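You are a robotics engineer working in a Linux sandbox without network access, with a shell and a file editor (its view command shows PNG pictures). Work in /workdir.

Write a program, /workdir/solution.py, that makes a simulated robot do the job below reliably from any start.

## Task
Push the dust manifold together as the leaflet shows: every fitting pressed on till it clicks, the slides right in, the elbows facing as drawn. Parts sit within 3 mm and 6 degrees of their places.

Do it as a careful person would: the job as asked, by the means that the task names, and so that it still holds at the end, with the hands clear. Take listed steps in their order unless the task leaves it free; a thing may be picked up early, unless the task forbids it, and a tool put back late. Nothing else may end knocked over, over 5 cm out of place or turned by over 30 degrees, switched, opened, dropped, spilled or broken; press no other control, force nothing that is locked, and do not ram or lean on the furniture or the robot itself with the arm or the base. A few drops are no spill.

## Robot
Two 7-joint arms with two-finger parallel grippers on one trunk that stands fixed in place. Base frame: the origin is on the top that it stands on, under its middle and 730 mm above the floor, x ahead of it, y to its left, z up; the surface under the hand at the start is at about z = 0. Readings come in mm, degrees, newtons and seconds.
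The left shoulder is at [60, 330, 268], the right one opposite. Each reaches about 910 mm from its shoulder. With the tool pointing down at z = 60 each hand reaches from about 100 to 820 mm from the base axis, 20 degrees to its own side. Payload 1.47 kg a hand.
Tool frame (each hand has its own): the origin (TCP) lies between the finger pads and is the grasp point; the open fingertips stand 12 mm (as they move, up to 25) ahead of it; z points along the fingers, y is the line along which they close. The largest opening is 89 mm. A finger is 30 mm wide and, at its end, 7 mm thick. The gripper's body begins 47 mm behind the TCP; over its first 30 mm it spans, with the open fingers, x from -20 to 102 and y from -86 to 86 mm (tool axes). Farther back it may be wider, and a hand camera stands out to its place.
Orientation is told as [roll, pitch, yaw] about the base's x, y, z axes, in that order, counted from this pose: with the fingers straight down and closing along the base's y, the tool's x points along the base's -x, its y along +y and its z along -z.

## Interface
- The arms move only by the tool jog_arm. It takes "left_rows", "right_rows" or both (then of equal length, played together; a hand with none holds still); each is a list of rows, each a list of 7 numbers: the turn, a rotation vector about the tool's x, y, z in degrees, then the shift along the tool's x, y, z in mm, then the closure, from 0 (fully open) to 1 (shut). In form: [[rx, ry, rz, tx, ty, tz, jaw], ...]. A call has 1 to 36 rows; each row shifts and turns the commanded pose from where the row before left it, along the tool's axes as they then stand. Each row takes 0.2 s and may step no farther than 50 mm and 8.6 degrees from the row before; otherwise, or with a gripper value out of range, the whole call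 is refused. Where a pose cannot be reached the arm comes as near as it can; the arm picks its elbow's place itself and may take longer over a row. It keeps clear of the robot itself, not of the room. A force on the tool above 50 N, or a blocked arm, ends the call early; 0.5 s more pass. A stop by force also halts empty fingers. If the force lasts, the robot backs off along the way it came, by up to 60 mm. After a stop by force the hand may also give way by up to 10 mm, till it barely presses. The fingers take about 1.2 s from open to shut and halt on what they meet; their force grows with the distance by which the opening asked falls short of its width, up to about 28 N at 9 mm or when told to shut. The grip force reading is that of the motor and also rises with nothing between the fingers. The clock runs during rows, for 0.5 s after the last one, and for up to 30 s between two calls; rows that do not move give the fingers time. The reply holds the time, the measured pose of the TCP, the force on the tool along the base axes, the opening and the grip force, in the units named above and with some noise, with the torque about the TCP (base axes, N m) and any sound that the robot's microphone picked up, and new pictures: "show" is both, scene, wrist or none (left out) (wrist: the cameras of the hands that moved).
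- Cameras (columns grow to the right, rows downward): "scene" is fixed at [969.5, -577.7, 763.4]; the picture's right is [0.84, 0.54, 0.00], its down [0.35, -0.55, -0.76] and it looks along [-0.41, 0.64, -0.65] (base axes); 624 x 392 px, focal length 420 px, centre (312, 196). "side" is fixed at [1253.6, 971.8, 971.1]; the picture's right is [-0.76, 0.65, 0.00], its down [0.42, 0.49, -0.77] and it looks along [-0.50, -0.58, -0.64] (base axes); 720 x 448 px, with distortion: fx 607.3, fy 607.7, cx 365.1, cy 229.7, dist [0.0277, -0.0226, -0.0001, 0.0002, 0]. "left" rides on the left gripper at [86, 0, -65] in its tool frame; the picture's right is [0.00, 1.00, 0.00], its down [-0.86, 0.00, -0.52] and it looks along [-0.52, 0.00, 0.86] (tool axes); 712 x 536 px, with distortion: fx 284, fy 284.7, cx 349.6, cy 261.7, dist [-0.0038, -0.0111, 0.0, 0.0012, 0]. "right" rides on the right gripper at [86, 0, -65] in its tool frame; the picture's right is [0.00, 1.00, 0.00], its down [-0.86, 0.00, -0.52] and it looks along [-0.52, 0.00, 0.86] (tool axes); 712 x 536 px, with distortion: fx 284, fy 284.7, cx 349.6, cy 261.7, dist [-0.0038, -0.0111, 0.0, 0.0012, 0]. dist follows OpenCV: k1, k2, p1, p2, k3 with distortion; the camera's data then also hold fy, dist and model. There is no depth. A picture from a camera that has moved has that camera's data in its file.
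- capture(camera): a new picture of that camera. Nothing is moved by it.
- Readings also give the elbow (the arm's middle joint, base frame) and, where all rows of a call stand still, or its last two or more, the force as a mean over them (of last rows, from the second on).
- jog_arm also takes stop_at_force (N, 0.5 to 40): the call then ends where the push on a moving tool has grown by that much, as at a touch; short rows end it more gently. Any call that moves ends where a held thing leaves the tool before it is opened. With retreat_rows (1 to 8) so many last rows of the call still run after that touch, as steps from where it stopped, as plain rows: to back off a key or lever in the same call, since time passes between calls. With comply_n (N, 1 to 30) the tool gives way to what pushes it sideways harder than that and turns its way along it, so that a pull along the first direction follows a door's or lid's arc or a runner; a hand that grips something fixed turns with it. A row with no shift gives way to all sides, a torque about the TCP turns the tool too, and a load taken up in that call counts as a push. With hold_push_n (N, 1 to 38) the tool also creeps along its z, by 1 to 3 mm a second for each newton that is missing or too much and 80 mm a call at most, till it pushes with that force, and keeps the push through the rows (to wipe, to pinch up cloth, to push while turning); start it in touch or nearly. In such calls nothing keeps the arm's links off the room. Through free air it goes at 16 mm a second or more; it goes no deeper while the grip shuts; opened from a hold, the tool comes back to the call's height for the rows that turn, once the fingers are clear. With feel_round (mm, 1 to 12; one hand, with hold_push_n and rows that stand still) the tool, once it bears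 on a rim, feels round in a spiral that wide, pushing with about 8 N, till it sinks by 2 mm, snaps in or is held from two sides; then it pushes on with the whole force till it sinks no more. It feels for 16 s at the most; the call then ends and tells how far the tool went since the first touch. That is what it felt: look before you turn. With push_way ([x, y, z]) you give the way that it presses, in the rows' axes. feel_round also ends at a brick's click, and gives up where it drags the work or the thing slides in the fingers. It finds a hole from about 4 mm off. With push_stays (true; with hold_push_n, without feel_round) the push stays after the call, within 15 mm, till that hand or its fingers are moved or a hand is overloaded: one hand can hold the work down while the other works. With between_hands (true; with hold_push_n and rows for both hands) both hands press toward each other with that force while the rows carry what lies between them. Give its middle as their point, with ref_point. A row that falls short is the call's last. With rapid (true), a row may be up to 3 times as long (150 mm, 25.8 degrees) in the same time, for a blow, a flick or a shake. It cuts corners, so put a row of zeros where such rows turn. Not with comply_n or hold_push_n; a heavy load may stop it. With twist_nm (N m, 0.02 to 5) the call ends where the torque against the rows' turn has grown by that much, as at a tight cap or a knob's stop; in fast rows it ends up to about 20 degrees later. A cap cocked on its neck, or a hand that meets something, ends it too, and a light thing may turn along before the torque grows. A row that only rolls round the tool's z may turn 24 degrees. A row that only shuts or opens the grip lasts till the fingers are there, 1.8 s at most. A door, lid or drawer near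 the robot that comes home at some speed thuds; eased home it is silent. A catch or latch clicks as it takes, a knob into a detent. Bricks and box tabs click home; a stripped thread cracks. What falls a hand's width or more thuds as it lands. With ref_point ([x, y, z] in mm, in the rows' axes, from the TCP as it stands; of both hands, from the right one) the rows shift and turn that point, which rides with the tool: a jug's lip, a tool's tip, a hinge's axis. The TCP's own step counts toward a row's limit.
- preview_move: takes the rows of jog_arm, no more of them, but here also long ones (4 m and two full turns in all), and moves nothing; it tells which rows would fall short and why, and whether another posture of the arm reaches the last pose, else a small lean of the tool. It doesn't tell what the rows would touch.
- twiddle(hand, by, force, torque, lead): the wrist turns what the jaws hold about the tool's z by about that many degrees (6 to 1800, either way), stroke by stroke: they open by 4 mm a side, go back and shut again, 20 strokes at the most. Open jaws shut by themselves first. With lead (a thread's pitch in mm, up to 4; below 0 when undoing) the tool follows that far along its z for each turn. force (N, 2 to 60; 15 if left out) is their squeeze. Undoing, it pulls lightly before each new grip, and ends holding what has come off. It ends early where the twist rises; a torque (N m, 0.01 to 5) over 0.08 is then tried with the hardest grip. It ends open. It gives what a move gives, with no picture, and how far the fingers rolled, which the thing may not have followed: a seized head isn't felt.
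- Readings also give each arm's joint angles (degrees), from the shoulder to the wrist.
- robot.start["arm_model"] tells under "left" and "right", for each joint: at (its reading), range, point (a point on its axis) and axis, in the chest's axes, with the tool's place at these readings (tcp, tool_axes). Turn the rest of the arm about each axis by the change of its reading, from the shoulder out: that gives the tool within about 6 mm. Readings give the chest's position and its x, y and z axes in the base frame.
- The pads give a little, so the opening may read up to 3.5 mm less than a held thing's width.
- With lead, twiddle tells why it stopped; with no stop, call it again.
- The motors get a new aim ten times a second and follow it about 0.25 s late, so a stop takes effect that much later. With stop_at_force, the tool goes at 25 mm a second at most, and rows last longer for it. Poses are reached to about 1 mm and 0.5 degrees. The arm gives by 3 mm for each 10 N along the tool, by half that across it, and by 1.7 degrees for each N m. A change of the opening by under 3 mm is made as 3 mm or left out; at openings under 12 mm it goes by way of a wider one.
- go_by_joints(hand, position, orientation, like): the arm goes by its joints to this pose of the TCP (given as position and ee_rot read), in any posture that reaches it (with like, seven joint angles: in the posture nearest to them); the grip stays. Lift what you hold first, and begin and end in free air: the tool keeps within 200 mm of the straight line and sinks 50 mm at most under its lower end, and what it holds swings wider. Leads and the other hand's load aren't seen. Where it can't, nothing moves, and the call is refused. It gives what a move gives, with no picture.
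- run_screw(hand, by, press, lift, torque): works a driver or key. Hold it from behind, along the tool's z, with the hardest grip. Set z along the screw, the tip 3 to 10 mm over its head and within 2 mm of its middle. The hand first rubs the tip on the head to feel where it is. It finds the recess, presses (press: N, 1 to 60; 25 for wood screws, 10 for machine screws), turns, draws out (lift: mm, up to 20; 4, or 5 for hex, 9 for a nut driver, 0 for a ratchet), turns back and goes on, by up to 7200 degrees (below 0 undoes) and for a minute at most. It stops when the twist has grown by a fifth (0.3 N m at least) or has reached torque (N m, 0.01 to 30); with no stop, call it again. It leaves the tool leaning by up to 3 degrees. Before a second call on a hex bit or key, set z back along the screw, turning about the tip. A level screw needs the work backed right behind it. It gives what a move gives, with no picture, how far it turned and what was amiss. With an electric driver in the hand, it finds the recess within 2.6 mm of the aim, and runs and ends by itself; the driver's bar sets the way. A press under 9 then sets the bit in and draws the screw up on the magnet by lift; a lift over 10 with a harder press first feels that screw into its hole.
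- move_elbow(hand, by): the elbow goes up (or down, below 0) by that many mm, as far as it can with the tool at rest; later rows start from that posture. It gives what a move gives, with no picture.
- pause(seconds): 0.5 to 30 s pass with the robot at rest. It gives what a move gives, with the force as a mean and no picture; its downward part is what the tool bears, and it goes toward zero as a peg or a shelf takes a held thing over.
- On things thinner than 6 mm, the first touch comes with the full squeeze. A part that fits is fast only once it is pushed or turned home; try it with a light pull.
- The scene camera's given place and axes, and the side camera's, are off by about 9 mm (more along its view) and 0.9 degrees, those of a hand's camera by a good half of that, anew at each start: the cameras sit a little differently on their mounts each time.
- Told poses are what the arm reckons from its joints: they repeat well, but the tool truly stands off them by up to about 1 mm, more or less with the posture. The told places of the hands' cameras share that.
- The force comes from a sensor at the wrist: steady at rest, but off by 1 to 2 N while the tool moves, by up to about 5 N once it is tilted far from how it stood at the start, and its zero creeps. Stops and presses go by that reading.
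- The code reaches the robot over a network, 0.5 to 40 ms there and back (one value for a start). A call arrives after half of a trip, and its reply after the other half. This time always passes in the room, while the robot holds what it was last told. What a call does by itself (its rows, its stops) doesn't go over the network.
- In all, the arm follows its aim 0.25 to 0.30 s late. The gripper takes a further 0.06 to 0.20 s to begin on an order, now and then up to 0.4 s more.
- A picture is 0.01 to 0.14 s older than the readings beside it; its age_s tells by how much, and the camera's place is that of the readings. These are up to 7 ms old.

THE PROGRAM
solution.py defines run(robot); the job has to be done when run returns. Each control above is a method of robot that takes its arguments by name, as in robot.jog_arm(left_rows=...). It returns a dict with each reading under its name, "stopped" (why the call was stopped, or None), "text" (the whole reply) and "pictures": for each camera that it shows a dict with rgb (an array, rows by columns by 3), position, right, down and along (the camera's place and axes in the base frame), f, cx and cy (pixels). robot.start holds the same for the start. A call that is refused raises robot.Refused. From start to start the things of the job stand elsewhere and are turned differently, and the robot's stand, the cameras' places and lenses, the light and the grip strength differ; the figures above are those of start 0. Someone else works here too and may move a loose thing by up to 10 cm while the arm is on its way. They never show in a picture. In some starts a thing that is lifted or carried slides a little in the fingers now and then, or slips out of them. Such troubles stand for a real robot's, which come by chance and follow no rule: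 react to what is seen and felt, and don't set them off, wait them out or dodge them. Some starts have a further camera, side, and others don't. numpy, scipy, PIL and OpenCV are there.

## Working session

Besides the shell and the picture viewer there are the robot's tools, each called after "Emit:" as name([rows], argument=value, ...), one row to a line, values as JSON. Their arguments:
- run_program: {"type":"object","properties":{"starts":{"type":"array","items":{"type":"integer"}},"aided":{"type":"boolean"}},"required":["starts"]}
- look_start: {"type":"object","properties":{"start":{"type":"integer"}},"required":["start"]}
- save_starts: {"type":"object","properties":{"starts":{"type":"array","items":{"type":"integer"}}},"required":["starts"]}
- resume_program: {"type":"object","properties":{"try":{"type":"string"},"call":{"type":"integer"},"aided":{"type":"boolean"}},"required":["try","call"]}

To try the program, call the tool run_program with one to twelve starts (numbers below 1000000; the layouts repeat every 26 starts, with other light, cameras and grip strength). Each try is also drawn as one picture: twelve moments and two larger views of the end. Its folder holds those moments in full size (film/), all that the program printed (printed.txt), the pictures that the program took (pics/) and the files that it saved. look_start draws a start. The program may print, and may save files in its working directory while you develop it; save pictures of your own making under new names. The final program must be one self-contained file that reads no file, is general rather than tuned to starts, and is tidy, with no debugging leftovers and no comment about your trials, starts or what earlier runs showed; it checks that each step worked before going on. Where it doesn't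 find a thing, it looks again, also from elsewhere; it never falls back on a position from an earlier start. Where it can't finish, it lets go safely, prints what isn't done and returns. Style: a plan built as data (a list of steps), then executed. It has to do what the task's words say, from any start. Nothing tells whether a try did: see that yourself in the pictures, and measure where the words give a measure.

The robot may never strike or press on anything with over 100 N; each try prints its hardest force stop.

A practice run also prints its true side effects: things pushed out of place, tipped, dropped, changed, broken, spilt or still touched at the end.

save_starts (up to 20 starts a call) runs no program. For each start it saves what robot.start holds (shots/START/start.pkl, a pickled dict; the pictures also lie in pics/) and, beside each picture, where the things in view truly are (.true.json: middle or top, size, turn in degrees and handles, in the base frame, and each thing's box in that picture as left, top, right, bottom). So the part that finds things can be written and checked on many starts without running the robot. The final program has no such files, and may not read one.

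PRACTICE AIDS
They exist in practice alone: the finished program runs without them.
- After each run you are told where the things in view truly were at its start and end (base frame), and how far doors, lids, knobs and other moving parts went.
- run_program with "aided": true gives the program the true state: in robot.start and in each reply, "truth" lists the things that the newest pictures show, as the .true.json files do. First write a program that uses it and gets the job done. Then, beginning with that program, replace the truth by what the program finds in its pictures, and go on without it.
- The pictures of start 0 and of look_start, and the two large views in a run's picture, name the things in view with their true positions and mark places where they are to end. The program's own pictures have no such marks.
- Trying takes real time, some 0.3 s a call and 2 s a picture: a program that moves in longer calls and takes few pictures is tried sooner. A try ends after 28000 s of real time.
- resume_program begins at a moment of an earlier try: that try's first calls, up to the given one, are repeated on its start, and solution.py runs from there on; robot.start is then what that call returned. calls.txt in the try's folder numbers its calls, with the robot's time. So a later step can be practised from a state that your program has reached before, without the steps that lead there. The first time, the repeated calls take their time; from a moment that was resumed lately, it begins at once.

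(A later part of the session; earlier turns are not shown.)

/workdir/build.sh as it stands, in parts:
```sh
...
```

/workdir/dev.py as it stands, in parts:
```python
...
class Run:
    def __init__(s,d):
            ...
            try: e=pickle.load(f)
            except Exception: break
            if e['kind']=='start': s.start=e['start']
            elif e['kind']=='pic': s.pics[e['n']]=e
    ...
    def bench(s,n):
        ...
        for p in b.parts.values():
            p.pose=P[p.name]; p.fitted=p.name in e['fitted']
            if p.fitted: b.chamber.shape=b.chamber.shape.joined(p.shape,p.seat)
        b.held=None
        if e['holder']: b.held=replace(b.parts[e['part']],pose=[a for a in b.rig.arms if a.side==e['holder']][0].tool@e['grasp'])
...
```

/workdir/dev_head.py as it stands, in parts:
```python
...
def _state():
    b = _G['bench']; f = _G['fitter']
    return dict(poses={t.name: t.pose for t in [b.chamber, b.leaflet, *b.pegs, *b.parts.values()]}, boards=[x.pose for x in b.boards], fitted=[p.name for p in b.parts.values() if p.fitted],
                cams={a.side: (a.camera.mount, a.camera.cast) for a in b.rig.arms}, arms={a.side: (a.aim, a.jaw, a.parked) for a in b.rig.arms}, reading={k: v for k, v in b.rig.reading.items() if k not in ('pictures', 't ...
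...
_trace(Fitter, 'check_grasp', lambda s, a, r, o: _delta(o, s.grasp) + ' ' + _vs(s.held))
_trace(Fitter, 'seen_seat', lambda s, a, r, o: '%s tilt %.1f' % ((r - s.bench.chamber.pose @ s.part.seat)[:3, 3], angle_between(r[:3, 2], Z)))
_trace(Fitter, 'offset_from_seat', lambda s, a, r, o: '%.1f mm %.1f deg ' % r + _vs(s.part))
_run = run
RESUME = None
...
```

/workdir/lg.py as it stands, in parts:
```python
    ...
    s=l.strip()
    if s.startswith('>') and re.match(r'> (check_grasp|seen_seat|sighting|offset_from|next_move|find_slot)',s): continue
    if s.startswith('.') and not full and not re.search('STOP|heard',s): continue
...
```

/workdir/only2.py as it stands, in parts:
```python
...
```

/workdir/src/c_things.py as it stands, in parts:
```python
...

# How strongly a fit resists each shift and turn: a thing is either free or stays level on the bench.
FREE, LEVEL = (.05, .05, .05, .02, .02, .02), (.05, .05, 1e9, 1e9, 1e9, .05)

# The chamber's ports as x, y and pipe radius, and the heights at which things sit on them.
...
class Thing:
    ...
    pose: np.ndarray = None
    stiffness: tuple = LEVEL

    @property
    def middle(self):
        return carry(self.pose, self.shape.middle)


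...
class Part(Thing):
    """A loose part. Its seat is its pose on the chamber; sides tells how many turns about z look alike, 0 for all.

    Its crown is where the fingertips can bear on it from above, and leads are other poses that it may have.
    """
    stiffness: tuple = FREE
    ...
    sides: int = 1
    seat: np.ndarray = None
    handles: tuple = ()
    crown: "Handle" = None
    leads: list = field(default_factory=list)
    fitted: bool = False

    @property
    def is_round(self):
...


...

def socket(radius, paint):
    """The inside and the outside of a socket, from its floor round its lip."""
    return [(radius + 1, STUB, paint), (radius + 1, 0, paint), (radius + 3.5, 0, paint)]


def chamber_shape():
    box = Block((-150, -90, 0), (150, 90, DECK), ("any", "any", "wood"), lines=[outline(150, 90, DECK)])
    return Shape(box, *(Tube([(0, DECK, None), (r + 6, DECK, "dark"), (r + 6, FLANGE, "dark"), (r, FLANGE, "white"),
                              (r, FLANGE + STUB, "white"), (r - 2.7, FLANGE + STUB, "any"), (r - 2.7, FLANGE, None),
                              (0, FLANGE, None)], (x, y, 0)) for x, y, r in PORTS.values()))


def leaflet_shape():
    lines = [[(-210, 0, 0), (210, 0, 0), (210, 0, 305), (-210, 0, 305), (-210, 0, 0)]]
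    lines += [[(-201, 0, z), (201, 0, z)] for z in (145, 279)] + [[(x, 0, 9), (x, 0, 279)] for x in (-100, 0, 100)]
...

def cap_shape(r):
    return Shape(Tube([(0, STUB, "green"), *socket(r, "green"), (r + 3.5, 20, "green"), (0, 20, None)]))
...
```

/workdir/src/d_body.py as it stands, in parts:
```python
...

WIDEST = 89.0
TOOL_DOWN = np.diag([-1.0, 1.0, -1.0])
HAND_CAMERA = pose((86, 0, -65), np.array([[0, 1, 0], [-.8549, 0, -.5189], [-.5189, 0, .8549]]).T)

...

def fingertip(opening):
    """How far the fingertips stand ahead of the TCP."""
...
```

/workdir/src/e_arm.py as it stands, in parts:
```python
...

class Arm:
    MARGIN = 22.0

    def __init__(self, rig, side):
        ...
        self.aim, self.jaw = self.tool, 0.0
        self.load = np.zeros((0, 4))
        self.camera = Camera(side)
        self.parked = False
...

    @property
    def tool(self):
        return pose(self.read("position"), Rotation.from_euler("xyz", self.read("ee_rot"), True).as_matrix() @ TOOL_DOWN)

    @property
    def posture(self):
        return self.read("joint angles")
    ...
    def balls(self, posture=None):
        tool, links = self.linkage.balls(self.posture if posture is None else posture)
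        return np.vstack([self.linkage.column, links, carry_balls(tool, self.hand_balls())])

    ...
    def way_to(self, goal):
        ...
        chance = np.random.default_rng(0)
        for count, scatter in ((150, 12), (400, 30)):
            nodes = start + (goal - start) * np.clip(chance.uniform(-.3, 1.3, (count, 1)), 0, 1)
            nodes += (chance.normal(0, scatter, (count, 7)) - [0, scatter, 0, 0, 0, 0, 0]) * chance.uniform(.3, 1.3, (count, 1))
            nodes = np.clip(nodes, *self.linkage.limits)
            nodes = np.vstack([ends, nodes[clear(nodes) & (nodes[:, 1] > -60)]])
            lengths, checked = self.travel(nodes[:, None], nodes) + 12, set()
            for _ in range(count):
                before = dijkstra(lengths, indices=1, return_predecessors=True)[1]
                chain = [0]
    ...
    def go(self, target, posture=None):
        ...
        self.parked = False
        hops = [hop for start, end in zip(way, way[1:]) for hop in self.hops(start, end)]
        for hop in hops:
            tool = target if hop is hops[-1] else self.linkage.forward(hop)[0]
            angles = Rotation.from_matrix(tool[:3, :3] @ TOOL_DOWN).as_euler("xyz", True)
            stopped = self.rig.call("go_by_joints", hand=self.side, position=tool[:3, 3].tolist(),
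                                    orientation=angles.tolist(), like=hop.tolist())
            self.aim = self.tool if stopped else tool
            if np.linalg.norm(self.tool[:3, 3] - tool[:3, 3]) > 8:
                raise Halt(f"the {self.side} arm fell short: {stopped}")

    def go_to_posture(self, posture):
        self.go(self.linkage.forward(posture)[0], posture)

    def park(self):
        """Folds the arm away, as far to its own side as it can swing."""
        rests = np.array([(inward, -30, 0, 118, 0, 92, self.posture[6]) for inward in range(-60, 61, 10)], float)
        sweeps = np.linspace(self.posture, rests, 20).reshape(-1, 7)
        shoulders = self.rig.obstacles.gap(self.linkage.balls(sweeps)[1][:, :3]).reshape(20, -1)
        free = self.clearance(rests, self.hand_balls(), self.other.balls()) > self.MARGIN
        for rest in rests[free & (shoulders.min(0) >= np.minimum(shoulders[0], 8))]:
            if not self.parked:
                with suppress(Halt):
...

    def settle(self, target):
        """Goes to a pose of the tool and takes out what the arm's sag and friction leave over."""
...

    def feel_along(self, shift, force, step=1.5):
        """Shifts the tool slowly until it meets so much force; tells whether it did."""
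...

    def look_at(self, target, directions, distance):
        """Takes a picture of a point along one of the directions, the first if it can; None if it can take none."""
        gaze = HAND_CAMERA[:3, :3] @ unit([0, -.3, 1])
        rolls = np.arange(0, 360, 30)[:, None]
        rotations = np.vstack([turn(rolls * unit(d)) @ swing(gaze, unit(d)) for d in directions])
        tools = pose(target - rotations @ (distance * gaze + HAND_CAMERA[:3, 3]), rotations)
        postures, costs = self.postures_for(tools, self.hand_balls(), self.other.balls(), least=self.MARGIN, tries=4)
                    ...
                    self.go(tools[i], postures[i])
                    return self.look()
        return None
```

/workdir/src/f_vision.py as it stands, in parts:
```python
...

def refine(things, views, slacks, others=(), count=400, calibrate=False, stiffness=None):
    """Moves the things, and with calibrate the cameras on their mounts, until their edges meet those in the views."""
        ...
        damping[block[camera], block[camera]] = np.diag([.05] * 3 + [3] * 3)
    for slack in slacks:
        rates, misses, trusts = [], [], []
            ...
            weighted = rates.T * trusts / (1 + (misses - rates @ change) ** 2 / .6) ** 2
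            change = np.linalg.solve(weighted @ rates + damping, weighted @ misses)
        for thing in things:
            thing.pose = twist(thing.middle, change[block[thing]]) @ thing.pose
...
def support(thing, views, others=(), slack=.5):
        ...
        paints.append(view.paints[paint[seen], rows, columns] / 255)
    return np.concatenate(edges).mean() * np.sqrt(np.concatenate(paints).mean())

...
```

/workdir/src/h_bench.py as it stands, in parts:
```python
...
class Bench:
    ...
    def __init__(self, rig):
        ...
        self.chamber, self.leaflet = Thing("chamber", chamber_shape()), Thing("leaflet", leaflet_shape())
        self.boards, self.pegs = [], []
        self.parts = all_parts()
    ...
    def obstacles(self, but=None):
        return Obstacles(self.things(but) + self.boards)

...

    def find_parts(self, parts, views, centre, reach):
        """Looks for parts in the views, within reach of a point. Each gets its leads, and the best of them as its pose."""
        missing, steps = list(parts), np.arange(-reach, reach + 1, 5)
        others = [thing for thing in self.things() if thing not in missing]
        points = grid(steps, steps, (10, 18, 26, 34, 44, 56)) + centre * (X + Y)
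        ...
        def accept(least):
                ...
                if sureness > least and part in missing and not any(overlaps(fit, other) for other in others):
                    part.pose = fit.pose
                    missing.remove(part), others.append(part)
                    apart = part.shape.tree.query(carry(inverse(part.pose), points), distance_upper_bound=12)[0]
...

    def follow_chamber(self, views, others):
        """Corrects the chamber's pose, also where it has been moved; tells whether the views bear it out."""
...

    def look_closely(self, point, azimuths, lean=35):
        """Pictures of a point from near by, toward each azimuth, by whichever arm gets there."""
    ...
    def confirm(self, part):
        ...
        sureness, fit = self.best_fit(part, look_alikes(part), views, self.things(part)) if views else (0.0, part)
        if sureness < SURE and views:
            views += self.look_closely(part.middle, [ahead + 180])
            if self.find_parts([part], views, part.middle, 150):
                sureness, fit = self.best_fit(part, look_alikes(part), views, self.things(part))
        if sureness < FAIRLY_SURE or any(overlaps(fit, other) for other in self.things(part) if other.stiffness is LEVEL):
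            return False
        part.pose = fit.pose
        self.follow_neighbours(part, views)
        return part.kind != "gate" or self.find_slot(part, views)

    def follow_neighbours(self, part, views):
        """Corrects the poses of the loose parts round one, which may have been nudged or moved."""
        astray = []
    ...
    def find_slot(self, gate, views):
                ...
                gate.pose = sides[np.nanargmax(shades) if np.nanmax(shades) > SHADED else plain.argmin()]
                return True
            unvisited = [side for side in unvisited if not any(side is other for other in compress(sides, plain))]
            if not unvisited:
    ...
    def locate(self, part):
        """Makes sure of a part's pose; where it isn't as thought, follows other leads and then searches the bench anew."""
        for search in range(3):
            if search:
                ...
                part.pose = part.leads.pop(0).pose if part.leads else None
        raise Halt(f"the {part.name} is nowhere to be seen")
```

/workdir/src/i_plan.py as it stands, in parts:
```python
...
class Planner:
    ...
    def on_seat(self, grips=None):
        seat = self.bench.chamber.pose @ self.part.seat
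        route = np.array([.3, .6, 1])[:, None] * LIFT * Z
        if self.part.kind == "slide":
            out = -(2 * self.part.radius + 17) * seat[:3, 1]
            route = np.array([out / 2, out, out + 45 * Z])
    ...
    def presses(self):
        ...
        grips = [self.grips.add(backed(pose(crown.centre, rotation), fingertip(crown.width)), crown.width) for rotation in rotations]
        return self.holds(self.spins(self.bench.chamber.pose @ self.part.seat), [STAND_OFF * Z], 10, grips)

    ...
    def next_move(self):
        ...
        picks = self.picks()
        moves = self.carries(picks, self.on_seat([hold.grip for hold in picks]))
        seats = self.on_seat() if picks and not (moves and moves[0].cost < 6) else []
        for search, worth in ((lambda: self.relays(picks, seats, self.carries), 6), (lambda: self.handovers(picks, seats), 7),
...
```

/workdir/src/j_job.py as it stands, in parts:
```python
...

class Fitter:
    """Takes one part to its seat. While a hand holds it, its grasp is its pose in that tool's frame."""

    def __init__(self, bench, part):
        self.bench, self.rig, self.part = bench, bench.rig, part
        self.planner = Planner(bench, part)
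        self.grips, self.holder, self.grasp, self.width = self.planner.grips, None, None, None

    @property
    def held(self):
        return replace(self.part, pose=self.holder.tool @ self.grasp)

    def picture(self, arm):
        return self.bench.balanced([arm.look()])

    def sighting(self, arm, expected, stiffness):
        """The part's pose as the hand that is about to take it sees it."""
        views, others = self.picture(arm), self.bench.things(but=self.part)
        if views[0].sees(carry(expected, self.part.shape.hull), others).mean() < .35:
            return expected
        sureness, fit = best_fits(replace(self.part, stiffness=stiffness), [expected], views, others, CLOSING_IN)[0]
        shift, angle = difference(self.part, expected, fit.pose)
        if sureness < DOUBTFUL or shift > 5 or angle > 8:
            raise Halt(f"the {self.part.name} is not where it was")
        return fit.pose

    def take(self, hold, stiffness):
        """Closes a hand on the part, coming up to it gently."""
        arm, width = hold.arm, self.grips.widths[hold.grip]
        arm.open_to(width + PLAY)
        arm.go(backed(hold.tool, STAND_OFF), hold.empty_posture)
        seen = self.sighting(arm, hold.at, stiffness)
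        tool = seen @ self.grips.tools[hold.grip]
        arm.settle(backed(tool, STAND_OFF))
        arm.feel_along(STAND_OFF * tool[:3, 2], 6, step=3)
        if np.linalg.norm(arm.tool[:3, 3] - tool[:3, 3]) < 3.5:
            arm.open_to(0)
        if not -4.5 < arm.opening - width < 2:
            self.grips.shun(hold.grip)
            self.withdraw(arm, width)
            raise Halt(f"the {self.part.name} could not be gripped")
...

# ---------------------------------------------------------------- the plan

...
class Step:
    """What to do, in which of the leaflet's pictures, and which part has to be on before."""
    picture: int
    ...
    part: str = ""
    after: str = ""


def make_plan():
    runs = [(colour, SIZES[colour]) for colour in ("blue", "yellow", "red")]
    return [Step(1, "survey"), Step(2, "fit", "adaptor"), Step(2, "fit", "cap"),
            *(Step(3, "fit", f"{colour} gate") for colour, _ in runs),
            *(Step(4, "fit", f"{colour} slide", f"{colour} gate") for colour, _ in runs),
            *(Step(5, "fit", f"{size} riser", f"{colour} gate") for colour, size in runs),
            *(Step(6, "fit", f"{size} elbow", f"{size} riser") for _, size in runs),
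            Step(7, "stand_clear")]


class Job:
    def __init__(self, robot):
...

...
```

View /workdir/v/show.png

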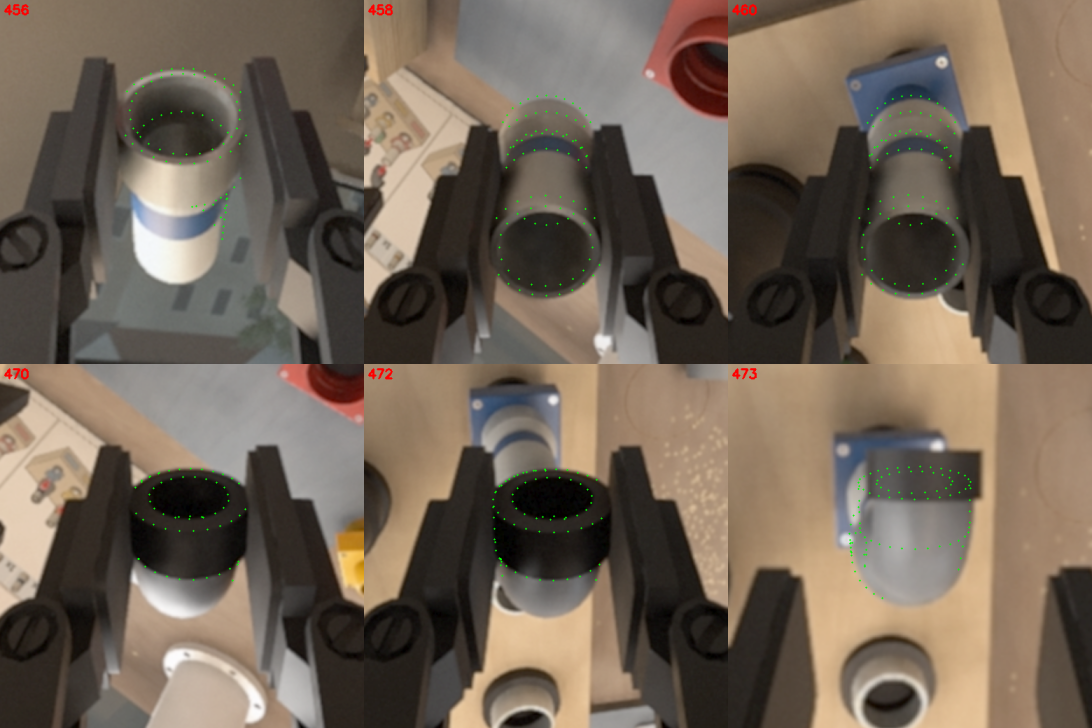

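```bash
cd /workdir && cat > ed.py <<'EOF'
def sub(path, old, new, count=1):
    path='/workdir/src/'+path if '/' not in path else path
    s=open(path).read(); assert old in s, (path, old); open(path,'w').write(s.replace(old,new,count))
def cut(path, start, end, new):
    path='/workdir/src/'+path if '/' not in path else path
    s=open(path).read(); i=s.index(start); j=s.index(end,i) if end else len(s); open(path,'w').write(s[:i]+new+s[j:])
EOF
python - <<'EOF'
from ed import *
sub('c_things.py','''# How strongly a fit resists each shift and turn: a thing is either free or stays level on the bench.
FREE, LEVEL = (.05, .05, .05, .02, .02, .02), (.05, .05, 1e9, 1e9, 1e9, .05)
''','''# How strongly a fit resists each shift and turn away from the pose that it starts from.
FREE, LEVEL = (.02, .02, .02, .01, .01, .01), (.02, .02, 1e9, 1e9, 1e9, .02)
KNOWN, STEADY = (10, 10, 10, 6, 6, 6), (8, 8, 8, 120, 120, 120)
''')
sub('c_things.py','''    stiffness: tuple = LEVEL

''','''    stiffness: tuple = LEVEL
    in_shadow: bool = False

''')
sub('c_things.py','''    """A loose part. Its seat is its pose on the chamber; sides tells how many turns about z look alike, 0 for all.

    Its crown is where the fingertips can bear on it from above, and leads are other poses that it may have.
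    """''','''    """A loose part. Its seat is its pose on its mate, or else on the chamber; sits is its pose on the chamber once it is on.

    Sides tells how many turns about z look alike, 0 for all. Its crown is where the fingertips can bear on it
    from above, and its leads are other poses that it may have.
    """''')
sub('c_things.py','''    seat: np.ndarray = None
''','''    mate: str = ""
    seat: np.ndarray = None
''')
sub('c_things.py','''    fitted: bool = False

''','''    sits: np.ndarray = None

    @property
    def fitted(self):
        return self.sits is not None

''')
cut('c_things.py','def socket(','def leaflet_shape','''def socket(radius, paint):
    """The inside and the outside of a socket, from its floor round its lip."""
    return [(radius + 1, STUB, paint), (radius + 1.3, 0, paint), (radius + 3.35, 0, paint)]


def chamber_shape():
    box = Block((-150, -90, 0), (150, 90, DECK), ("any", "any", "wood"), lines=[outline(149.6, 89.6, DECK)])
    flange, top = FLANGE - .6, FLANGE + STUB - .2
    return Shape(box, *(Tube([(0, DECK, None), (r + 5.8, DECK, "dark"), (r + 5.8, flange, "dark"), (r - .25, flange, "white"),
                              (r - .25, top, "white"), (r - 3, top, "any"), (r - 3, flange, None), (0, flange, None)], (x, y, 0))
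                        for x, y, r in PORTS.values()))


''')
cut('c_things.py','def cap_shape(',None,'''def cap_shape():
    return Shape(Tube([(0, STUB, "green"), *socket(17.5, "green"), (20.85, 20, "green"), (0, 20, None)]))


def adaptor_shape():
    return Shape(Tube([*socket(22, "dark"), (25.35, SOCKET, "dark"), (22, 18.6, "dark"), (17.3, 43.3, "dark"),
                       (16.4, 66, "dark"), (14.6, 66, "dark"), (14.6, 43.3, None), (19.5, STUB, None)]))


def gate_shape(r, paint):
    stub, bore, top = r - .25, r - 3.4, PLATE_TOP + STUB
    return Shape(Tube([*socket(r, paint), (r + 3.35, 14.4, None), (stub, 14.4, None), (stub, 28.8, paint), (stub, top, paint),
                       (bore, top, paint), (bore, 28.8, None), (bore, STUB, None)]),
                 Block((-r - 8, -r - 8.1, 14.4), (r + 8, r + 8.1, 28.8), paint, bore=bore))


def slide_shape(r, paint):
    side, end = r + 2.25, r + 17.2
    edges = [[(-side, -end, 4.2), (side, -end, 4.2), (side, end - 4, 4.2), (side - 2, end, 2.6), (2 - side, end, 2.6),
              (-side, end - 4, 4.2), (-side, -end, 4.2)], [(-side, end - 4, 4.2), (side, end - 4, 4.2)]]
    return Shape(Block((-side, -end, 0), (side, end, 4.2), "any", lines=edges),
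                 Block((-6.6, 1.2 - end, 4.2), (6.6, 16.3 - end, 21.5), paint))


def riser_shape(r, length, paint):
    return Shape(Tube([*socket(r, "white"), (r + 3.45, 15.4, "white"), (r + .1, 19.2, "white"), (r + .1, 22.6, paint),
                       (r + .1, 31.8, "white"), (r + .1, length + .1, "white"), (r - 2.7, length + .1, "any"),
                       (r - 2.7, 32, None), (r - 2.7, STUB, None)]))


def elbow_shape(r):
    ring = 19.1 + (r + 3) * np.pi / 2
    return Shape(Tube([*socket(r, "grey"), (r + 3.35, 15.2, "grey"), (r, 19.1, "grey"), (r, ring - .1, "dark"),
                       (r + 1.6, ring - .1, "dark"), (r + 1.6, ring + 11.9, "dark"), (r - 3, ring + 11.9, "dark"),
                       (r - 3, ring, None), (r - 3, STUB, None)], bend=(19.1, r + 3)))


def all_parts():
    """The loose parts by name."""
    def port(name):
        return pose((*PORTS[name][:2], FLANGE))

    round_z = level(np.arange(0, 180, 15))
    parts = [Part("cap", cap_shape(), kind="cap", colour="green", sides=0, seat=port("cap"),
                  handles=[Handle(12 * Z, 42.5, [Y])], crown=Handle(20 * Z, 14, [Y])),
             Part("adaptor", adaptor_shape(), kind="adaptor", colour="dark", sides=0, seat=port("adaptor"),
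                  handles=[Handle(55 * Z, 35.5, [Y]), Handle(8 * Z, 52, [Y], 1)], crown=Handle(66 * Z, 22, [Y]))]
    for colour, size in SIZES.items():
        r, length = PORTS[colour][2], RISER_LENGTHS[colour]
        gate, riser = f"{colour} gate", f"{size} riser"
        knob, mouth, bend_top = (0, -r - 8.5, 14), (r + 9, 0, r + 22), (-3, 0, 19 + np.sqrt((r + 4) * (3 * r + 2)))
        parts += [
            Part(gate, gate_shape(r, colour), kind="gate", colour=colour, radius=r, sides=4, seat=port(colour),
                 handles=[Handle(22 * Z, 2 * r + 16, [X, Y]), Handle(36 * Z, 2 * r, round_z[::2], .5)],
                 crown=Handle((PLATE_TOP + STUB) * Z, 2 * r - 11, round_z)),
            Part(f"{colour} slide", slide_shape(r, colour), kind="slide", colour=colour, radius=r,
                 mate=gate, seat=pose((0, -13, 19.7)),
                 handles=[Handle(knob, 14, [X]), Handle(knob, 15.5, [Y], .3), Handle((0, -r - 9, 2), 2 * r + 4, [X], 3)],
                 crown=Handle((0, 2, 1), 2 * r + 48, [Y])),
            Part(riser, riser_shape(r, length, colour), kind="riser", colour=colour, radius=r, sides=0,
                 mate=gate, seat=pose(PLATE_TOP * Z),
                 handles=[Handle((length - 15) * Z, 2 * r, [Y]), Handle((length / 2 + 6) * Z, 2 * r, [Y]),
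                          Handle(8 * Z, 2 * r + 7, [Y], 1.5)],
                 crown=Handle(length * Z, 2 * r - 11, [Y])),
            Part(f"{size} elbow", elbow_shape(r), kind="elbow", colour="dark", radius=r,
                 mate=riser, seat=pose((length - STUB) * Z, turn(ELBOW_FACINGS[colour] * Z)),
                 handles=[Handle(8 * Z, 2 * r + 7, round_z), Handle((5.75, 0, 19), 2 * r + 18.5, [X], .5),
                          Handle(mouth, 2 * r + 3, round_z @ turn(90 * Y), 1.6)],
                 crown=Handle(bend_top, 0, [X]))]
    return {part.name: part for part in parts}
''')

# fits keep to their priors
cut('f_vision.py','def refine(','    for slack in slacks:','''def refine(things, views, slacks, others=(), count=400, calibrate=False):
    """Moves the things, and with calibrate the cameras on their mounts, until their edges meet those in the views."""
    cameras = list({view.camera: 0 for view in views}) if calibrate else []
    block = {owner: slice(6 * i, 6 * i + 6) for i, owner in enumerate(things + cameras)}
    damping = np.diag(np.concatenate([thing.stiffness for thing in things] + [[.05] * 3 + [3] * 3 for _ in cameras]))
    moved = np.zeros(len(damping))
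''')
sub('f_vision.py','''weighted @ rates + damping, weighted @ misses)
''','''weighted @ rates + damping, weighted @ misses - damping @ moved)
        moved[:6 * len(things)] += change[:6 * len(things)]
''')
sub('f_vision.py','np.sqrt(np.concatenate(paints).mean())','np.concatenate(paints).mean() ** (.15 if thing.in_shadow else .5)')

sub('h_bench.py','''        self.boards, self.pegs = [], []''','''        self.boards, self.pegs, self.last_seen = [], [], []''')
sub('h_bench.py','return Obstacles(self.things(but) + self.boards)','''return Obstacles(self.things(but) + self.boards + self.last_seen)

    def seat_of(self, part, chamber=None):
        """Where a part is to go. A slide follows its gate; the others stand upright, however their mates lean."""
        seat = self.parts[part.mate].sits @ part.seat if part.mate else part.seat
        return (chamber or self.chamber).pose @ (seat if part.kind == "slide" else pose(seat[:3, 3], part.seat[:3, :3]))

    def fix(self, part):
        """Makes a part a piece of the manifold."""
        part.sits = inverse(self.chamber.pose) @ part.pose
        if part.is_round:
            part.sits[:3, :3] = swing(Z, part.sits[:3, 2])
        self.chamber.shape = self.chamber.shape.joined(part.shape, part.sits)''')
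cut('h_bench.py','    def follow_chamber(','    def look_closely(','''    def fit_near(self, part, views, others):
        """The best fit of a part that may have shifted and tipped a little from its pose."""
        tips = Rotation.from_rotvec(np.vstack([np.zeros(3)] + [angle * spread(angle ** 2 // 4) for angle in (8, 16, 24, 32)]), True)
        poses = pose(part.middle, tips.as_matrix()) @ pose(-part.middle) @ part.pose
        poses, scores = scan(part.shape, poses, grid(*[np.arange(-12, 13, 3)] * 3), views, 2.2)
        poses = [part.pose, *poses[distinct(part.shape, poses, scores, 5, 3)]]
        return best_fits(replace(part, stiffness=FREE), poses, views, others, CLOSING_IN)[0]

    def follow_chamber(self, views, others):
        """Corrects the chamber's pose, also where it has been moved."""
        sureness, fit = best_fits(self.chamber, [self.chamber.pose], views, others, (5, 4, 3, 2, 1.4, 1))[0]
        if sureness < FAIRLY_SURE:
            far = fits_of_large(self.chamber, yawed([np.eye(3)], 6), self.chamber.middle, 160, views, others)[0][1]
            sureness, fit = best_fits(far, [far.pose, fit.pose], views, others, (3, 2, 1.4, 1))[0]
        if sureness < DOUBTFUL:
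            raise Halt("the chamber cannot be made out")
        self.chamber.pose = fit.pose

    def manifold_in(self, views, part):
        """The manifold as the first view has it; the other views are shifted to agree, so that the arms' errors cancel out."""
        others, seen = [self.leaflet, part], []
        self.follow_chamber(views, others)
        for view in views:
            seen.append(replace(self.chamber, stiffness=STEADY))
            refine(seen[-1:], [view], (1.4, 1, .7, .5), others, count=900)
            view.told = seen[0].pose @ inverse(seen[-1].pose) @ view.told
        return seen[0]

''')
cut('h_bench.py','        if sureness < SURE and views:','        part.pose = fit.pose\n        self.follow','''        if sureness < SURE and views:
            views += self.look_closely(part.middle, [ahead + 180])
            guesses, found = [fit.pose, self.fit_near(part, views, self.things(part))[1].pose], replace(part, leads=[])
            if self.find_parts([found], views, part.middle, 150, self.things(part)):
                guesses += look_alikes(found)
            sureness, fit = self.best_fit(part, guesses, views, self.things(part))
        rivals = [other for other in self.loose if other is not part and overlaps(fit, other)]
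        if sureness < FAIRLY_SURE or any(support(rival, views, self.things(part), .7) > sureness for rival in rivals):
            return False
        if overlaps(fit, self.leaflet) or overlaps(fit, self.chamber) and np.linalg.norm((self.seat_of(part) - fit.pose)[:3, 3]) > 20:
            return False
''')
sub('h_bench.py','def find_parts(self, parts, views, centre, reach):','def find_parts(self, parts, views, centre, reach, others=None):')
sub('h_bench.py','others = [thing for thing in self.things() if thing not in missing]','others = others or [thing for thing in self.things() if thing not in missing]')
cut('h_bench.py','        for search in range(3):','        raise Halt(f"the {part.name} is nowhere','''        if part.pose is not None:
            self.last_seen.append(replace(part))
        for search in range(3):
            if search:
                self.rig.obstacles, part.leads = Obstacles(self.things() + self.last_seen, floor=60), []
                self.find_parts([part], self.tour(turned=45 * search), self.chamber.middle, 800)
            for _ in range(4):
                if part.pose is not None and self.confirm(part):
                    self.last_seen = [ghost for ghost in self.last_seen if ghost.name != part.name]
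                    return
                part.pose = part.leads.pop(0).pose if part.leads else None
''')
sub('i_plan.py','seat = self.bench.chamber.pose @ self.part.seat\n','seat = self.bench.seat_of(self.part)\n')
sub('i_plan.py','self.spins(self.bench.chamber.pose @ self.part.seat)','self.spins(self.bench.seat_of(self.part))')
sub('i_plan.py','''        moves = self.carries(picks, self.on_seat([hold.grip for hold in picks]))
        seats = self.on_seat() if picks and not (moves and moves[0].cost < 6) else []''','''        if not picks:
            return None
        moves = self.carries(picks, self.on_seat([hold.grip for hold in picks]))
        seats = [] if moves and moves[0].cost < 6 else self.on_seat()''')

# arms
cut('e_arm.py','    def settle(','    def feel_along(','''    def follow(self, tools, force, step=3.0):
        """Goes through poses of the tool, making up at each for the arm's sag and friction; tells whether it met the force."""
        return any(self.move(tool @ inverse(self.tool) @ self.aim, step=step, stop_at_force=force) for tool in tools)

    def retreat(self, target):
        """Goes straight to a pose, on through light touches, and stops only where it is held back again and again."""
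        return any(not self.move(target, step=5, stop_at_force=8) for _ in range(3))

    def bear_down(self, zero, force, give, done):
        """Pushes down harder step by step, yielding sideways, until done, at full force or sunk by so many mm."""
        lowest = self.tool[2, 3] - give
        for _ in range(16):
            load = self.force - zero
            if done() or load[2] > force or self.tool[2, 3] < lowest:
                break
            self.move(shifted(self.aim, [*np.clip(.3 * load[:2], -1.5, 1.5), -np.clip(.3 * (force + 3 - load[2]), 1, 2.5)]), step=1.5)
        self.move(self.tool)

''')
sub('e_arm.py','''    @property
    def other(self):''','''    @property
    def force(self):
        return self.read("wrist_force")

    @property
    def other(self):''')
sub('e_arm.py','''        self.load = np.zeros((0, 4))
''','''        self.load, self.claim = NO_BALLS, NO_BALLS
''')
sub('d_body.py','WIDEST = 89.0\n','WIDEST = 89.0\nNO_BALLS = np.zeros((0, 4))\n')
sub('e_arm.py','''class Arm:
''','''class Arm:
    """One arm. Its load is what it carries, as balls in the tool's frame; its claim is room that it is about to need."""
''')
sub('e_arm.py','carry_balls(tool, self.hand_balls())])','carry_balls(tool, self.hand_balls()), self.claim])')
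sub('e_arm.py','''        for count, scatter in ((150, 12), (400, 30)):
            nodes = start''','''        rises = np.array([40, 80, 130, 200])[:, None, None] * Z
        raised = self.linkage.solve(shifted(self.linkage.forward(ends)[0], rises).reshape(-1, 4, 4), np.tile(ends, (4, 1)))[0]
        for count, scatter in ((12, 0), (150, 12), (400, 30)):
            nodes = start''')
sub('e_arm.py','''            nodes = np.clip(nodes, *self.linkage.limits)
''','''            nodes = np.clip(np.vstack([raised, (raised[::2] + raised[1::2]) / 2, nodes]), *self.linkage.limits)
''')
sub('e_arm.py','for _ in range(count):\n                before','for _ in range(count + 30):\n                before')
cut('e_arm.py','        hops = [hop for start, end in zip(way','    def go_to_posture','''        hops = [hop for start, end in zip(way, way[1:]) for hop in self.hops(start, end)]
        for hop in hops:
            self.hop(target if hop is hops[-1] else self.linkage.forward(hop)[0], hop)

    def hop(self, tool, posture, splits=2):
        """One move by joints; where the robot refuses it, it is made in halves."""
        angles = Rotation.from_matrix(tool[:3, :3] @ TOOL_DOWN).as_euler("xyz", True)
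        try:
            stopped = self.rig.call("go_by_joints", hand=self.side, position=tool[:3, 3].tolist(),
                                    orientation=angles.tolist(), like=posture.tolist())
        except Halt:
            if not splits:
                raise
            halfway = (self.posture + posture) / 2
            self.hop(self.linkage.forward(halfway)[0], halfway, splits - 1)
            return self.hop(tool, posture, splits - 1)
        self.aim = self.tool if stopped else tool
        if np.linalg.norm(self.tool[:3, 3] - tool[:3, 3]) > 8:
            raise Halt(f"the {self.side} arm fell short: {stopped}")

''')
EOF
python - <<'EOF'
from ed import *
cut('j_job.py','class Fitter:','# ---------------------------------------------------------------- the plan','''class Fitter:
    """Takes one part to its seat. While a hand holds it, its grasp is its pose in that tool's frame."""

    def __init__(self, bench, part):
        self.bench, self.rig, self.part = bench, bench.rig, part
        self.planner = Planner(bench, part)
        self.grips, self.holder, self.grasp, self.width = self.planner.grips, None, None, None

    @property
    def held(self):
        return replace(self.part, pose=self.holder.tool @ self.grasp, stiffness=KNOWN, in_shadow=True)

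    def pictures(self, *arms):
        return self.bench.balanced([arm.look() for arm in arms])

    def refit(self, part, views, others):
        """A fit that keeps near the part's pose, unless one farther off is clearly better borne out."""
        near = best_fits(part, [part.pose], views, others, CLOSING_IN)[0]
        far = near if near[0] > .55 else self.bench.fit_near(part, views, others)
        return far if far[0] > max(near[0] + .12 / len(views), FAIRLY_SURE) else near

    def sighting(self, arm, expected):
        """The part's pose as the hand that is about to take it sees it."""
        views, others = self.pictures(arm), self.bench.things(but=self.part)
        if views[0].sees(carry(expected, self.part.shape.hull), others).mean() < .35:
            return expected
        sureness, fit = self.refit(replace(self.part, pose=expected, stiffness=KNOWN, in_shadow=True), views, others)
        shift, angle = difference(self.part, expected, fit.pose)
        if sureness < DOUBTFUL or shift > 5 or angle > 8:
            raise Halt(f"the {self.part.name} is not where it was")
        return fit.pose

    def take(self, hold):
        """Closes a hand on the part, coming up to it gently."""
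        arm, width = hold.arm, self.grips.widths[hold.grip]
        arm.open_to(width + PLAY)
        arm.go(backed(hold.tool, STAND_OFF), hold.empty_posture)
        seen = self.sighting(arm, hold.at)
        tool = seen @ self.grips.tools[hold.grip]
        arm.follow([backed(tool, back) for back in (45, 25, 10, 0)], 6)
        if np.linalg.norm(arm.tool[:3, 3] - tool[:3, 3]) < 3.5:
            arm.open_to(0)
        if not -4.5 < arm.opening - width < 4:
            self.grips.shun(hold.grip)
            self.withdraw(arm, width)
            raise Halt(f"the {self.part.name} could not be gripped")
        self.holder, self.grasp, self.width = arm, inverse(arm.tool) @ seen, width

    def withdraw(self, arm, width, tool=None):
        """Opens a hand and backs it off, from where it is or from a pose close by."""
        arm.load = NO_BALLS
        arm.open_to(width + PLAY)
        if tool is not None:
            arm.retreat(tool)
        arm.retreat(backed(arm.aim, STAND_OFF))

    def release(self, tool=None):
        arm, self.part.pose, self.holder = self.holder, self.held.pose, None
        self.withdraw(arm, self.width, tool)

    def notice_loss(self):
        """Where the fingers have shut on nothing, the part is looked for under them from now on."""
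        if self.holder and self.holder.opening < min(self.width - 8, 10):
            under = self.held.middle * (X + Y)
            self.part.pose = resting(self.part.shape, self.held.pose[None, :3, :3], (under + self.bench.floor_at(under) * Z)[None])[0]
            self.holder.load, self.holder = NO_BALLS, None
            return True
        return False

    def check_grasp(self, *helpers):
        """Sees how the part sits in the fingers now; with a helper's camera also where its seat is, which is given back."""
        if self.notice_loss():
            raise Halt(f"the {self.part.name} slipped out of the fingers")
        arm, views = self.holder, self.pictures(self.holder, *filter(None, helpers))
        seat = self.bench.seat_of(self.part, self.bench.manifold_in(views, self.held)) if helpers else None
        self.grasp = inverse(arm.tool) @ self.refit(self.held, views, self.bench.things(but=self.part))[1].pose
        arm.load = balls_at(14 * np.unique(np.round(carry(self.grasp, self.part.shape.cloud) / 14), axis=0), 11)
        return spun_like(self.held, seat) if helpers else None

    def pick_up(self, hold):
        hold.arm.other.park()
        self.rig.obstacles = self.bench.obstacles()
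        self.take(hold)
        self.part.pose, self.rig.obstacles = None, self.bench.obstacles(but=self.part)
        hold.arm.move(shifted(hold.arm.aim, LIFT * Z), step=7)
        self.check_grasp()

    def carry_to(self, at, near):
        """Takes the part through free air to a pose, with the arm near a given posture."""
        arm, tool = self.holder, at @ inverse(self.grasp)
        (posture,), (reached,) = arm.linkage.solve(tool[None], near[None])
        arm.go(tool, posture if reached else None)

    def hand_over(self, given, taken):
        self.carry_to(given.at, given.full_posture)
        self.check_grasp()
        giver, width = self.holder, self.width
        shift, angle = difference(self.part, self.grasp, inverse(self.grips.tools[given.grip]))
        if shift > 8 or angle > 15:
            raise Halt(f"the {self.part.name} has slid in the fingers")
        self.take(replace(taken, at=self.held.pose @ inverse(given.at) @ taken.at))
        self.withdraw(giver, width)
        self.check_grasp()
        giver.park()

    def as_held(self, find_holds):
        """The best hold of the arm that has the part, with the grip as it truly is; None if there is none."""
        holds = find_holds([self.grips.add(inverse(self.grasp), self.width)])
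        return next((hold for hold in holds if hold.arm is self.holder), None)

    def set_down(self, hold):
        self.carry_to(shifted(hold.at, LIFT * Z), hold.full_posture)
        self.check_grasp()
        self.holder.move(shifted(hold.at, 8 * Z) @ inverse(self.grasp), step=3, stop_at_force=5)
        self.holder.feel_along(-12 * Z, 3, step=1)
        self.release()

    def call_helper(self, seat):
        """Brings the other hand to where its camera sees the held part from another side; None if it gets nowhere."""
        arm, part, tool = self.holder, self.held, seat @ inverse(self.grasp)
        arm.claim = np.vstack([carry_balls(backed(tool, back), rough_gripper_balls(self.width + PLAY)) for back in (0, STAND_OFF)])
        rays = Shape.SIGHTS[abs(Shape.SIGHTS[:, 2] + .5) < .35]
        points, body = carry(part.pose, evenly(part.shape.creases, 40)), arm.outline()
        merits = np.sin(np.radians(angle_between(rays, part.middle - carry(arm.tool, HAND_CAMERA[:3, 3]))))
        merits *= 1.5 + rays[:, :2] @ unit((part.middle - arm.other.linkage.shoulder)[:2]) / 2
        for i, eye in enumerate(part.middle - 210 * rays):
            hidden = cut_by_balls(points, eye, body)
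            for thing in (self.bench.chamber, self.bench.leaflet):
                hidden |= thing.shape.hides(carry(inverse(thing.pose), points), carry(inverse(thing.pose), eye))
            merits[i] *= 1 - hidden.mean()
        rays = rays[np.argsort(-merits)]
        there = arm.other.aim_at(part.middle, rays[:12], 210) or arm.other.aim_at(part.middle, rays[:24], 300)
        arm.claim = NO_BALLS
        return arm.other if there else None

    def line_up(self, helper, offset):
        """Brings the part close to its seat shifted by an offset in the chamber's axes; gives the seat."""
        for _ in range(3):
            seat = self.check_grasp(helper)
            goal = shifted(seat, self.bench.chamber.pose[:3, :3] @ offset)
            shift, angle = difference(self.part, self.held.pose, goal)
            if np.linalg.norm((goal - self.held.pose)[:2, 3]) > 20 or angle > 15:
                raise Halt(f"the {self.part.name} or its seat has moved")
            self.holder.follow([goal @ inverse(self.grasp)], 5)
            if shift < 3.5 and angle < 3:
                break
        return seat

    def press_on(self, helper):
        """Sets the held part on its stub and pushes it down until it clicks or starts to slide in the fingers."""
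        arm = self.holder
        for feeling in (False, False, True, True):
            seat = self.line_up(helper, (STUB + 12) * Z)
            start, zero, tool = arm.aim, arm.force, seat @ inverse(self.grasp)
            if not arm.follow([shifted(tool, (STUB + above) * Z) for above in (8, 5, 2.5)], 4, step=1.5):
                arm.feel_along(-(STUB + 2) * Z, 4, step=1)
            if feeling and arm.tool[2, 3] - tool[2, 3] > STUB / 2:
                arm.press(-Z, 10, feel_round=3)
            miss = (arm.tool - tool)[:3, 3]
            if miss[2] < STUB / 2 and np.linalg.norm(miss[:2]) < 4:
                centred = np.linalg.norm(inverse(self.grasp)[:2, 3]) < self.part.shape.high[1] + 4
                arm.bear_down(zero, 30 if centred else 5, miss[2] + 2.5, lambda: self.rig.clicks)
                if self.rig.clicks or difference(self.part, self.check_grasp(helper), self.held.pose)[0] < 5:
                    return tool
            arm.retreat(shifted(arm.aim, (start - arm.aim)[2, 3] * Z))
        raise Halt(f"the {self.part.name} does not go on to its stub")

    def slide_in(self, helper):
        """Feeds the held slide into its slot and pushes it to its stop, too lightly to move the chamber."""
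        arm, travel = self.holder, 2 * self.part.radius + 20
        for error in (0 * Z, 0 * Z, Z, -Z, 1.5 * X, -1.5 * X, 2 * Z, -2 * Z):
            seat = self.line_up(helper, error - travel * Y)
            inward, tool = seat[:3, 1], shifted(seat, seat[:3, :3] @ error) @ inverse(self.grasp)
            outs = [travel - 3, travel - 6, travel - 12, *np.linspace(travel - 20, 3, 4)]
            if not arm.follow([shifted(tool, -out * inward) for out in outs], 3, step=1.2):
                arm.feel_along(5 * inward, 3, step=.6)
            short = (tool - arm.tool)[:3, 3] @ inward
            arm.move(arm.tool)
            if short < 7:
                return None
            arm.retreat(shifted(arm.aim, (short - travel) * inward))
        raise Halt(f"the {self.part.name} does not go into its slot")

    def seat(self, planned):
        """Puts the held part on its seat and lets it go there; gives pictures of how it sits."""
        arm, hold, sliding = self.holder, self.as_held(self.planner.on_seat), self.part.kind == "slide"
        if hold is None and difference(self.part, self.grasp, inverse(self.grips.tools[planned.grip]))[0] > 3:
            raise Halt(f"the {self.part.name} has slid in the fingers")
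        hold = hold or planned
        self.carry_to(shifted(hold.at, hold.route[-1]), hold.full_posture)
        start = shifted(hold.at, hold.route[1] if sliding else (STUB + 12) * Z)
        above = arm.aim
        try:
            arm.move(start @ inverse(self.grasp), step=4, stop_at_force=5)
            helper, self.rig.clicks = self.call_helper(hold.at), 0
            tool = self.slide_in(helper) if sliding else self.press_on(helper)
        except Halt:
            arm.retreat(shifted(arm.aim, (above - arm.aim)[2, 3] * Z))
            raise
        self.release(None if tool is None else shifted(arm.aim, max((tool - arm.tool)[2, 3], 0) * Z))
        return self.pictures(arm, *filter(None, [helper]))

    def press_home(self):
        """Bears on the part from above with the fingertips; a slide is squeezed against the back of its gate."""
        self.rig.obstacles = self.bench.obstacles(but=self.part)
        holds = self.planner.presses()
        if not holds:
            raise Halt(f"no hand can bear on the {self.part.name}")
        hold, arm, self.rig.obstacles = holds[0], holds[0].arm, self.bench.obstacles()
        arm.other.park()
        arm.open_to(self.part.crown.width)
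        arm.go(backed(hold.tool, STAND_OFF), hold.empty_posture)
        tool = self.bench.manifold_in(self.pictures(arm), self.part).pose @ inverse(self.bench.chamber.pose)
        tool, start, zero = shifted(tool @ hold.tool, (self.part.pose - hold.at)[:3, 3] * (X + Y) / 2), arm.aim, arm.force
        arm.follow([backed(tool, back) for back in (40, 20, 8)], 5)
        if arm.tool[2, 3] - tool[2, 3] < 10:
            arm.feel_along(-8 * Z, 4, step=1)
            if self.part.kind == "slide":
                arm.open_to(2 * self.part.radius + 32)
                arm.open_to(self.part.crown.width)
            else:
                arm.bear_down(zero, 38, arm.tool[2, 3] - tool[2, 3] + 5, lambda: self.rig.clicks)
        arm.retreat(start)
        ahead = azimuth_of(self.part.middle - arm.linkage.shoulder)
        return self.bench.look_closely(self.part.middle, [ahead - 55, ahead + 55])

    def inspect(self, views):
        """By how many mm and degrees the part is off its seat; its pose is corrected."""
        manifold = self.bench.manifold_in(views, self.part)
        seat = self.bench.seat_of(self.part, manifold)
        sureness, fit = self.refit(replace(self.part, pose=seat, stiffness=KNOWN, in_shadow=True), views, [manifold])
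        self.part.pose = self.bench.chamber.pose @ inverse(manifold.pose) @ fit.pose
        return difference(self.part, seat, fit.pose) if sureness > DOUBTFUL or self.rig.clicks else (np.inf, np.inf)

    def finish(self, views):
        """Checks the part on its seat and presses it home where it isn't yet; tells whether it is."""
        for pressed in range(3):
            shift, angle = self.inspect(views)
            if shift < 1.3 and angle < 4 if self.part.kind == "slide" else self.rig.clicks:
                return True
            if pressed == 2 or shift > 8 or angle > 7:
                return False
            views = self.press_home()

    def let_go(self):
        """Stands a part that is still in a hand on a free spot."""
        if self.notice_loss() or self.holder is None:
            return
        self.rig.obstacles = self.bench.obstacles(but=self.part)
        self.holder.other.park()
        for poses in self.planner.stands([self.holder.linkage.shoulder]):
            hold = self.as_held(lambda grips: self.planner.on_bench(poses, grips))
            with suppress(Halt):
                if hold:
                    return self.set_down(hold)
            if self.notice_loss() or self.holder is None:
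                return

    def attempt(self):
        """One move of the part; tells whether it is home after it."""
        self.bench.locate(self.part)
        move = self.planner.next_move()
        if move is None:
            raise Halt(f"the hands find no way to take the {self.part.name} to its seat")
        self.pick_up(move.holds[0])
        if len(move.holds) > 2:
            self.hand_over(*move.holds[1:3])
        if not move.seats:
            self.set_down(move.holds[-1])
        return move.seats and self.finish(self.seat(move.holds[-1]))

    def fit(self):
        trouble = Halt(f"the {self.part.name} does not go home")
        for _ in range(5):
            try:
                if self.attempt():
                    return self.bench.fix(self.part)
            except Halt as halt:
                trouble = halt
                self.let_go()
                if self.holder:
                    raise SystemExit("stuck")
        raise trouble


''')
sub('j_job.py','class Fitter:','''def spun_like(part, seat):
    """The seat, which for a round part is turned about its axis as the part is."""
    return pose(seat[:3, 3], swing(part.pose[:3, 2], seat[:3, 2]) @ part.pose[:3, :3]) if part.is_round else seat


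class Fitter:''')
sub('d_body.py','def fingertip(','''def cut_by_balls(points, eye, balls):
    """Whether one of the balls lies between each of the points and the eye."""
    offsets, lengths = balls[:, :3] - eye, np.linalg.norm(points - eye, axis=1)
    along = unit(points - eye) @ offsets.T
    return np.any((np.sum(offsets ** 2, axis=1) - along ** 2 < balls[:, 3] ** 2) & (along > 0) & (along < lengths[:, None]), axis=1)


def fingertip(''')
cut('e_arm.py','    def look_at(','        gaze =','''    def look_at(self, target, directions, distance):
        return self.look() if self.aim_at(target, directions, distance) else None

    def aim_at(self, target, directions, distance):
        """Points the camera at a point along one of the directions, the first if it can; tells whether it got there."""
''')
sub('e_arm.py','''                    return self.look()
        return None''','''                    return True
        return False''')
sub('i_plan.py','-(2 * self.part.radius + 17) * seat','-(2 * self.part.radius + 20) * seat')
sub('j_job.py','''    """What to do, in which of the leaflet's pictures, and which part has to be on before."""''','''    """What to do, with which part, and in which of the leaflet's pictures."""''')
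sub('j_job.py','''    after: str = ""
''','')
cut('j_job.py','def make_plan():','class Job:','''def make_plan():
    colours = "blue", "yellow", "red"
    return [Step(1, "survey"), Step(2, "fit", "adaptor"), Step(2, "fit", "cap"),
            *(Step(3, "fit", f"{colour} gate") for colour in colours),
            *(Step(4, "fit", f"{colour} slide") for colour in colours),
            *(Step(5, "fit", f"{SIZES[colour]} riser") for colour in colours),
            *(Step(6, "fit", f"{SIZES[colour]} elbow") for colour in colours),
            Step(7, "stand_clear")]


''')
cut('j_job.py','        if step.after and not','    def stand_clear','''        part = self.bench.parts[step.part]
        if part.mate and not self.bench.parts[part.mate].fitted:
            raise Halt(f"the {part.mate} is not on")
        Fitter(self.bench, part).fit()

''')
# dev tracing
sub('/workdir/dev_head.py',"fitted=[p.name for p in b.parts.values() if p.fitted]","fitted={p.name: p.sits for p in b.parts.values() if p.fitted}")
cut('/workdir/dev_head.py',"_trace(Fitter, 'seen_seat'","_run = run","""_trace(Bench, 'manifold_in', lambda s, a, r, o: 'seat %s tilt %.1f' % ((s.seat_of(a[1], r) - s.seat_of(a[1]))[:3, 3], angle_between(r.pose[:3, 2], Z)))
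_trace(Fitter, 'inspect', lambda s, a, r, o: '%.1f mm %.1f deg ' % r + _vs(s.part))
_trace(Fitter, 'call_helper', lambda s, a, r, o: r and 'angle %.0f' % angle_between(carry(r.tool, HAND_CAMERA[:3, 3]) - s.held.middle, carry(s.holder.tool, HAND_CAMERA[:3, 3]) - s.held.middle))
""")
sub('/workdir/dev_head.py',"    except Exception:\n        print(traceback","    except BaseException:\n        print(traceback")
sub('/workdir/dev.py',"""p.pose=P[p.name]; p.fitted=p.name in e['fitted']
            if p.fitted: b.chamber.shape=b.chamber.shape.joined(p.shape,p.seat)""","""p.pose=P[p.name]
            if p.name in e['fitted']:
                p.sits=e['fitted'][p.name] if isinstance(e['fitted'],dict) else inverse(b.chamber.pose)@b.seat_of(p); b.chamber.shape=b.chamber.shape.joined(p.shape,p.sits)""")
sub('/workdir/t13.py',"p.fitted=True; b.chamber.shape=b.chamber.shape.joined(p.shape,p.seat)","p.pose=b.seat_of(p); b.fix(p)")
sub('/workdir/lg.py',"check_grasp|seen_seat|sighting|offset_from|","check_grasp|manifold_in|sighting|inspect|call_helper|")
EOF
export OMP_NUM_THREADS=1 OPENBLAS_NUM_THREADS=1; (python t11.py 0 013_start113 013_start121 > o0 2>&1 & python t11.py 1 013_start113 013_start121 > o1 2>&1; wait); tail -n5 o0 o1
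```

```text
==> o0 <==
013_start113 82s 20 mount [3, 5] pegs 0.52 68 8 56 60 57 55 58 46 46 47 42 48 56 45 | adaptor 0.08 [291.2 368.   16.2] dtilt -5

==> o1 <==
013_start121 65s 20 mount [3, 4] pegs 0.56 70 46 58 65 63 56 62 53 57 54 43 51 52 51 | 
```

```bash
cd /workdir && ./build.sh only2.py
```

```text
2279 solution.py
```

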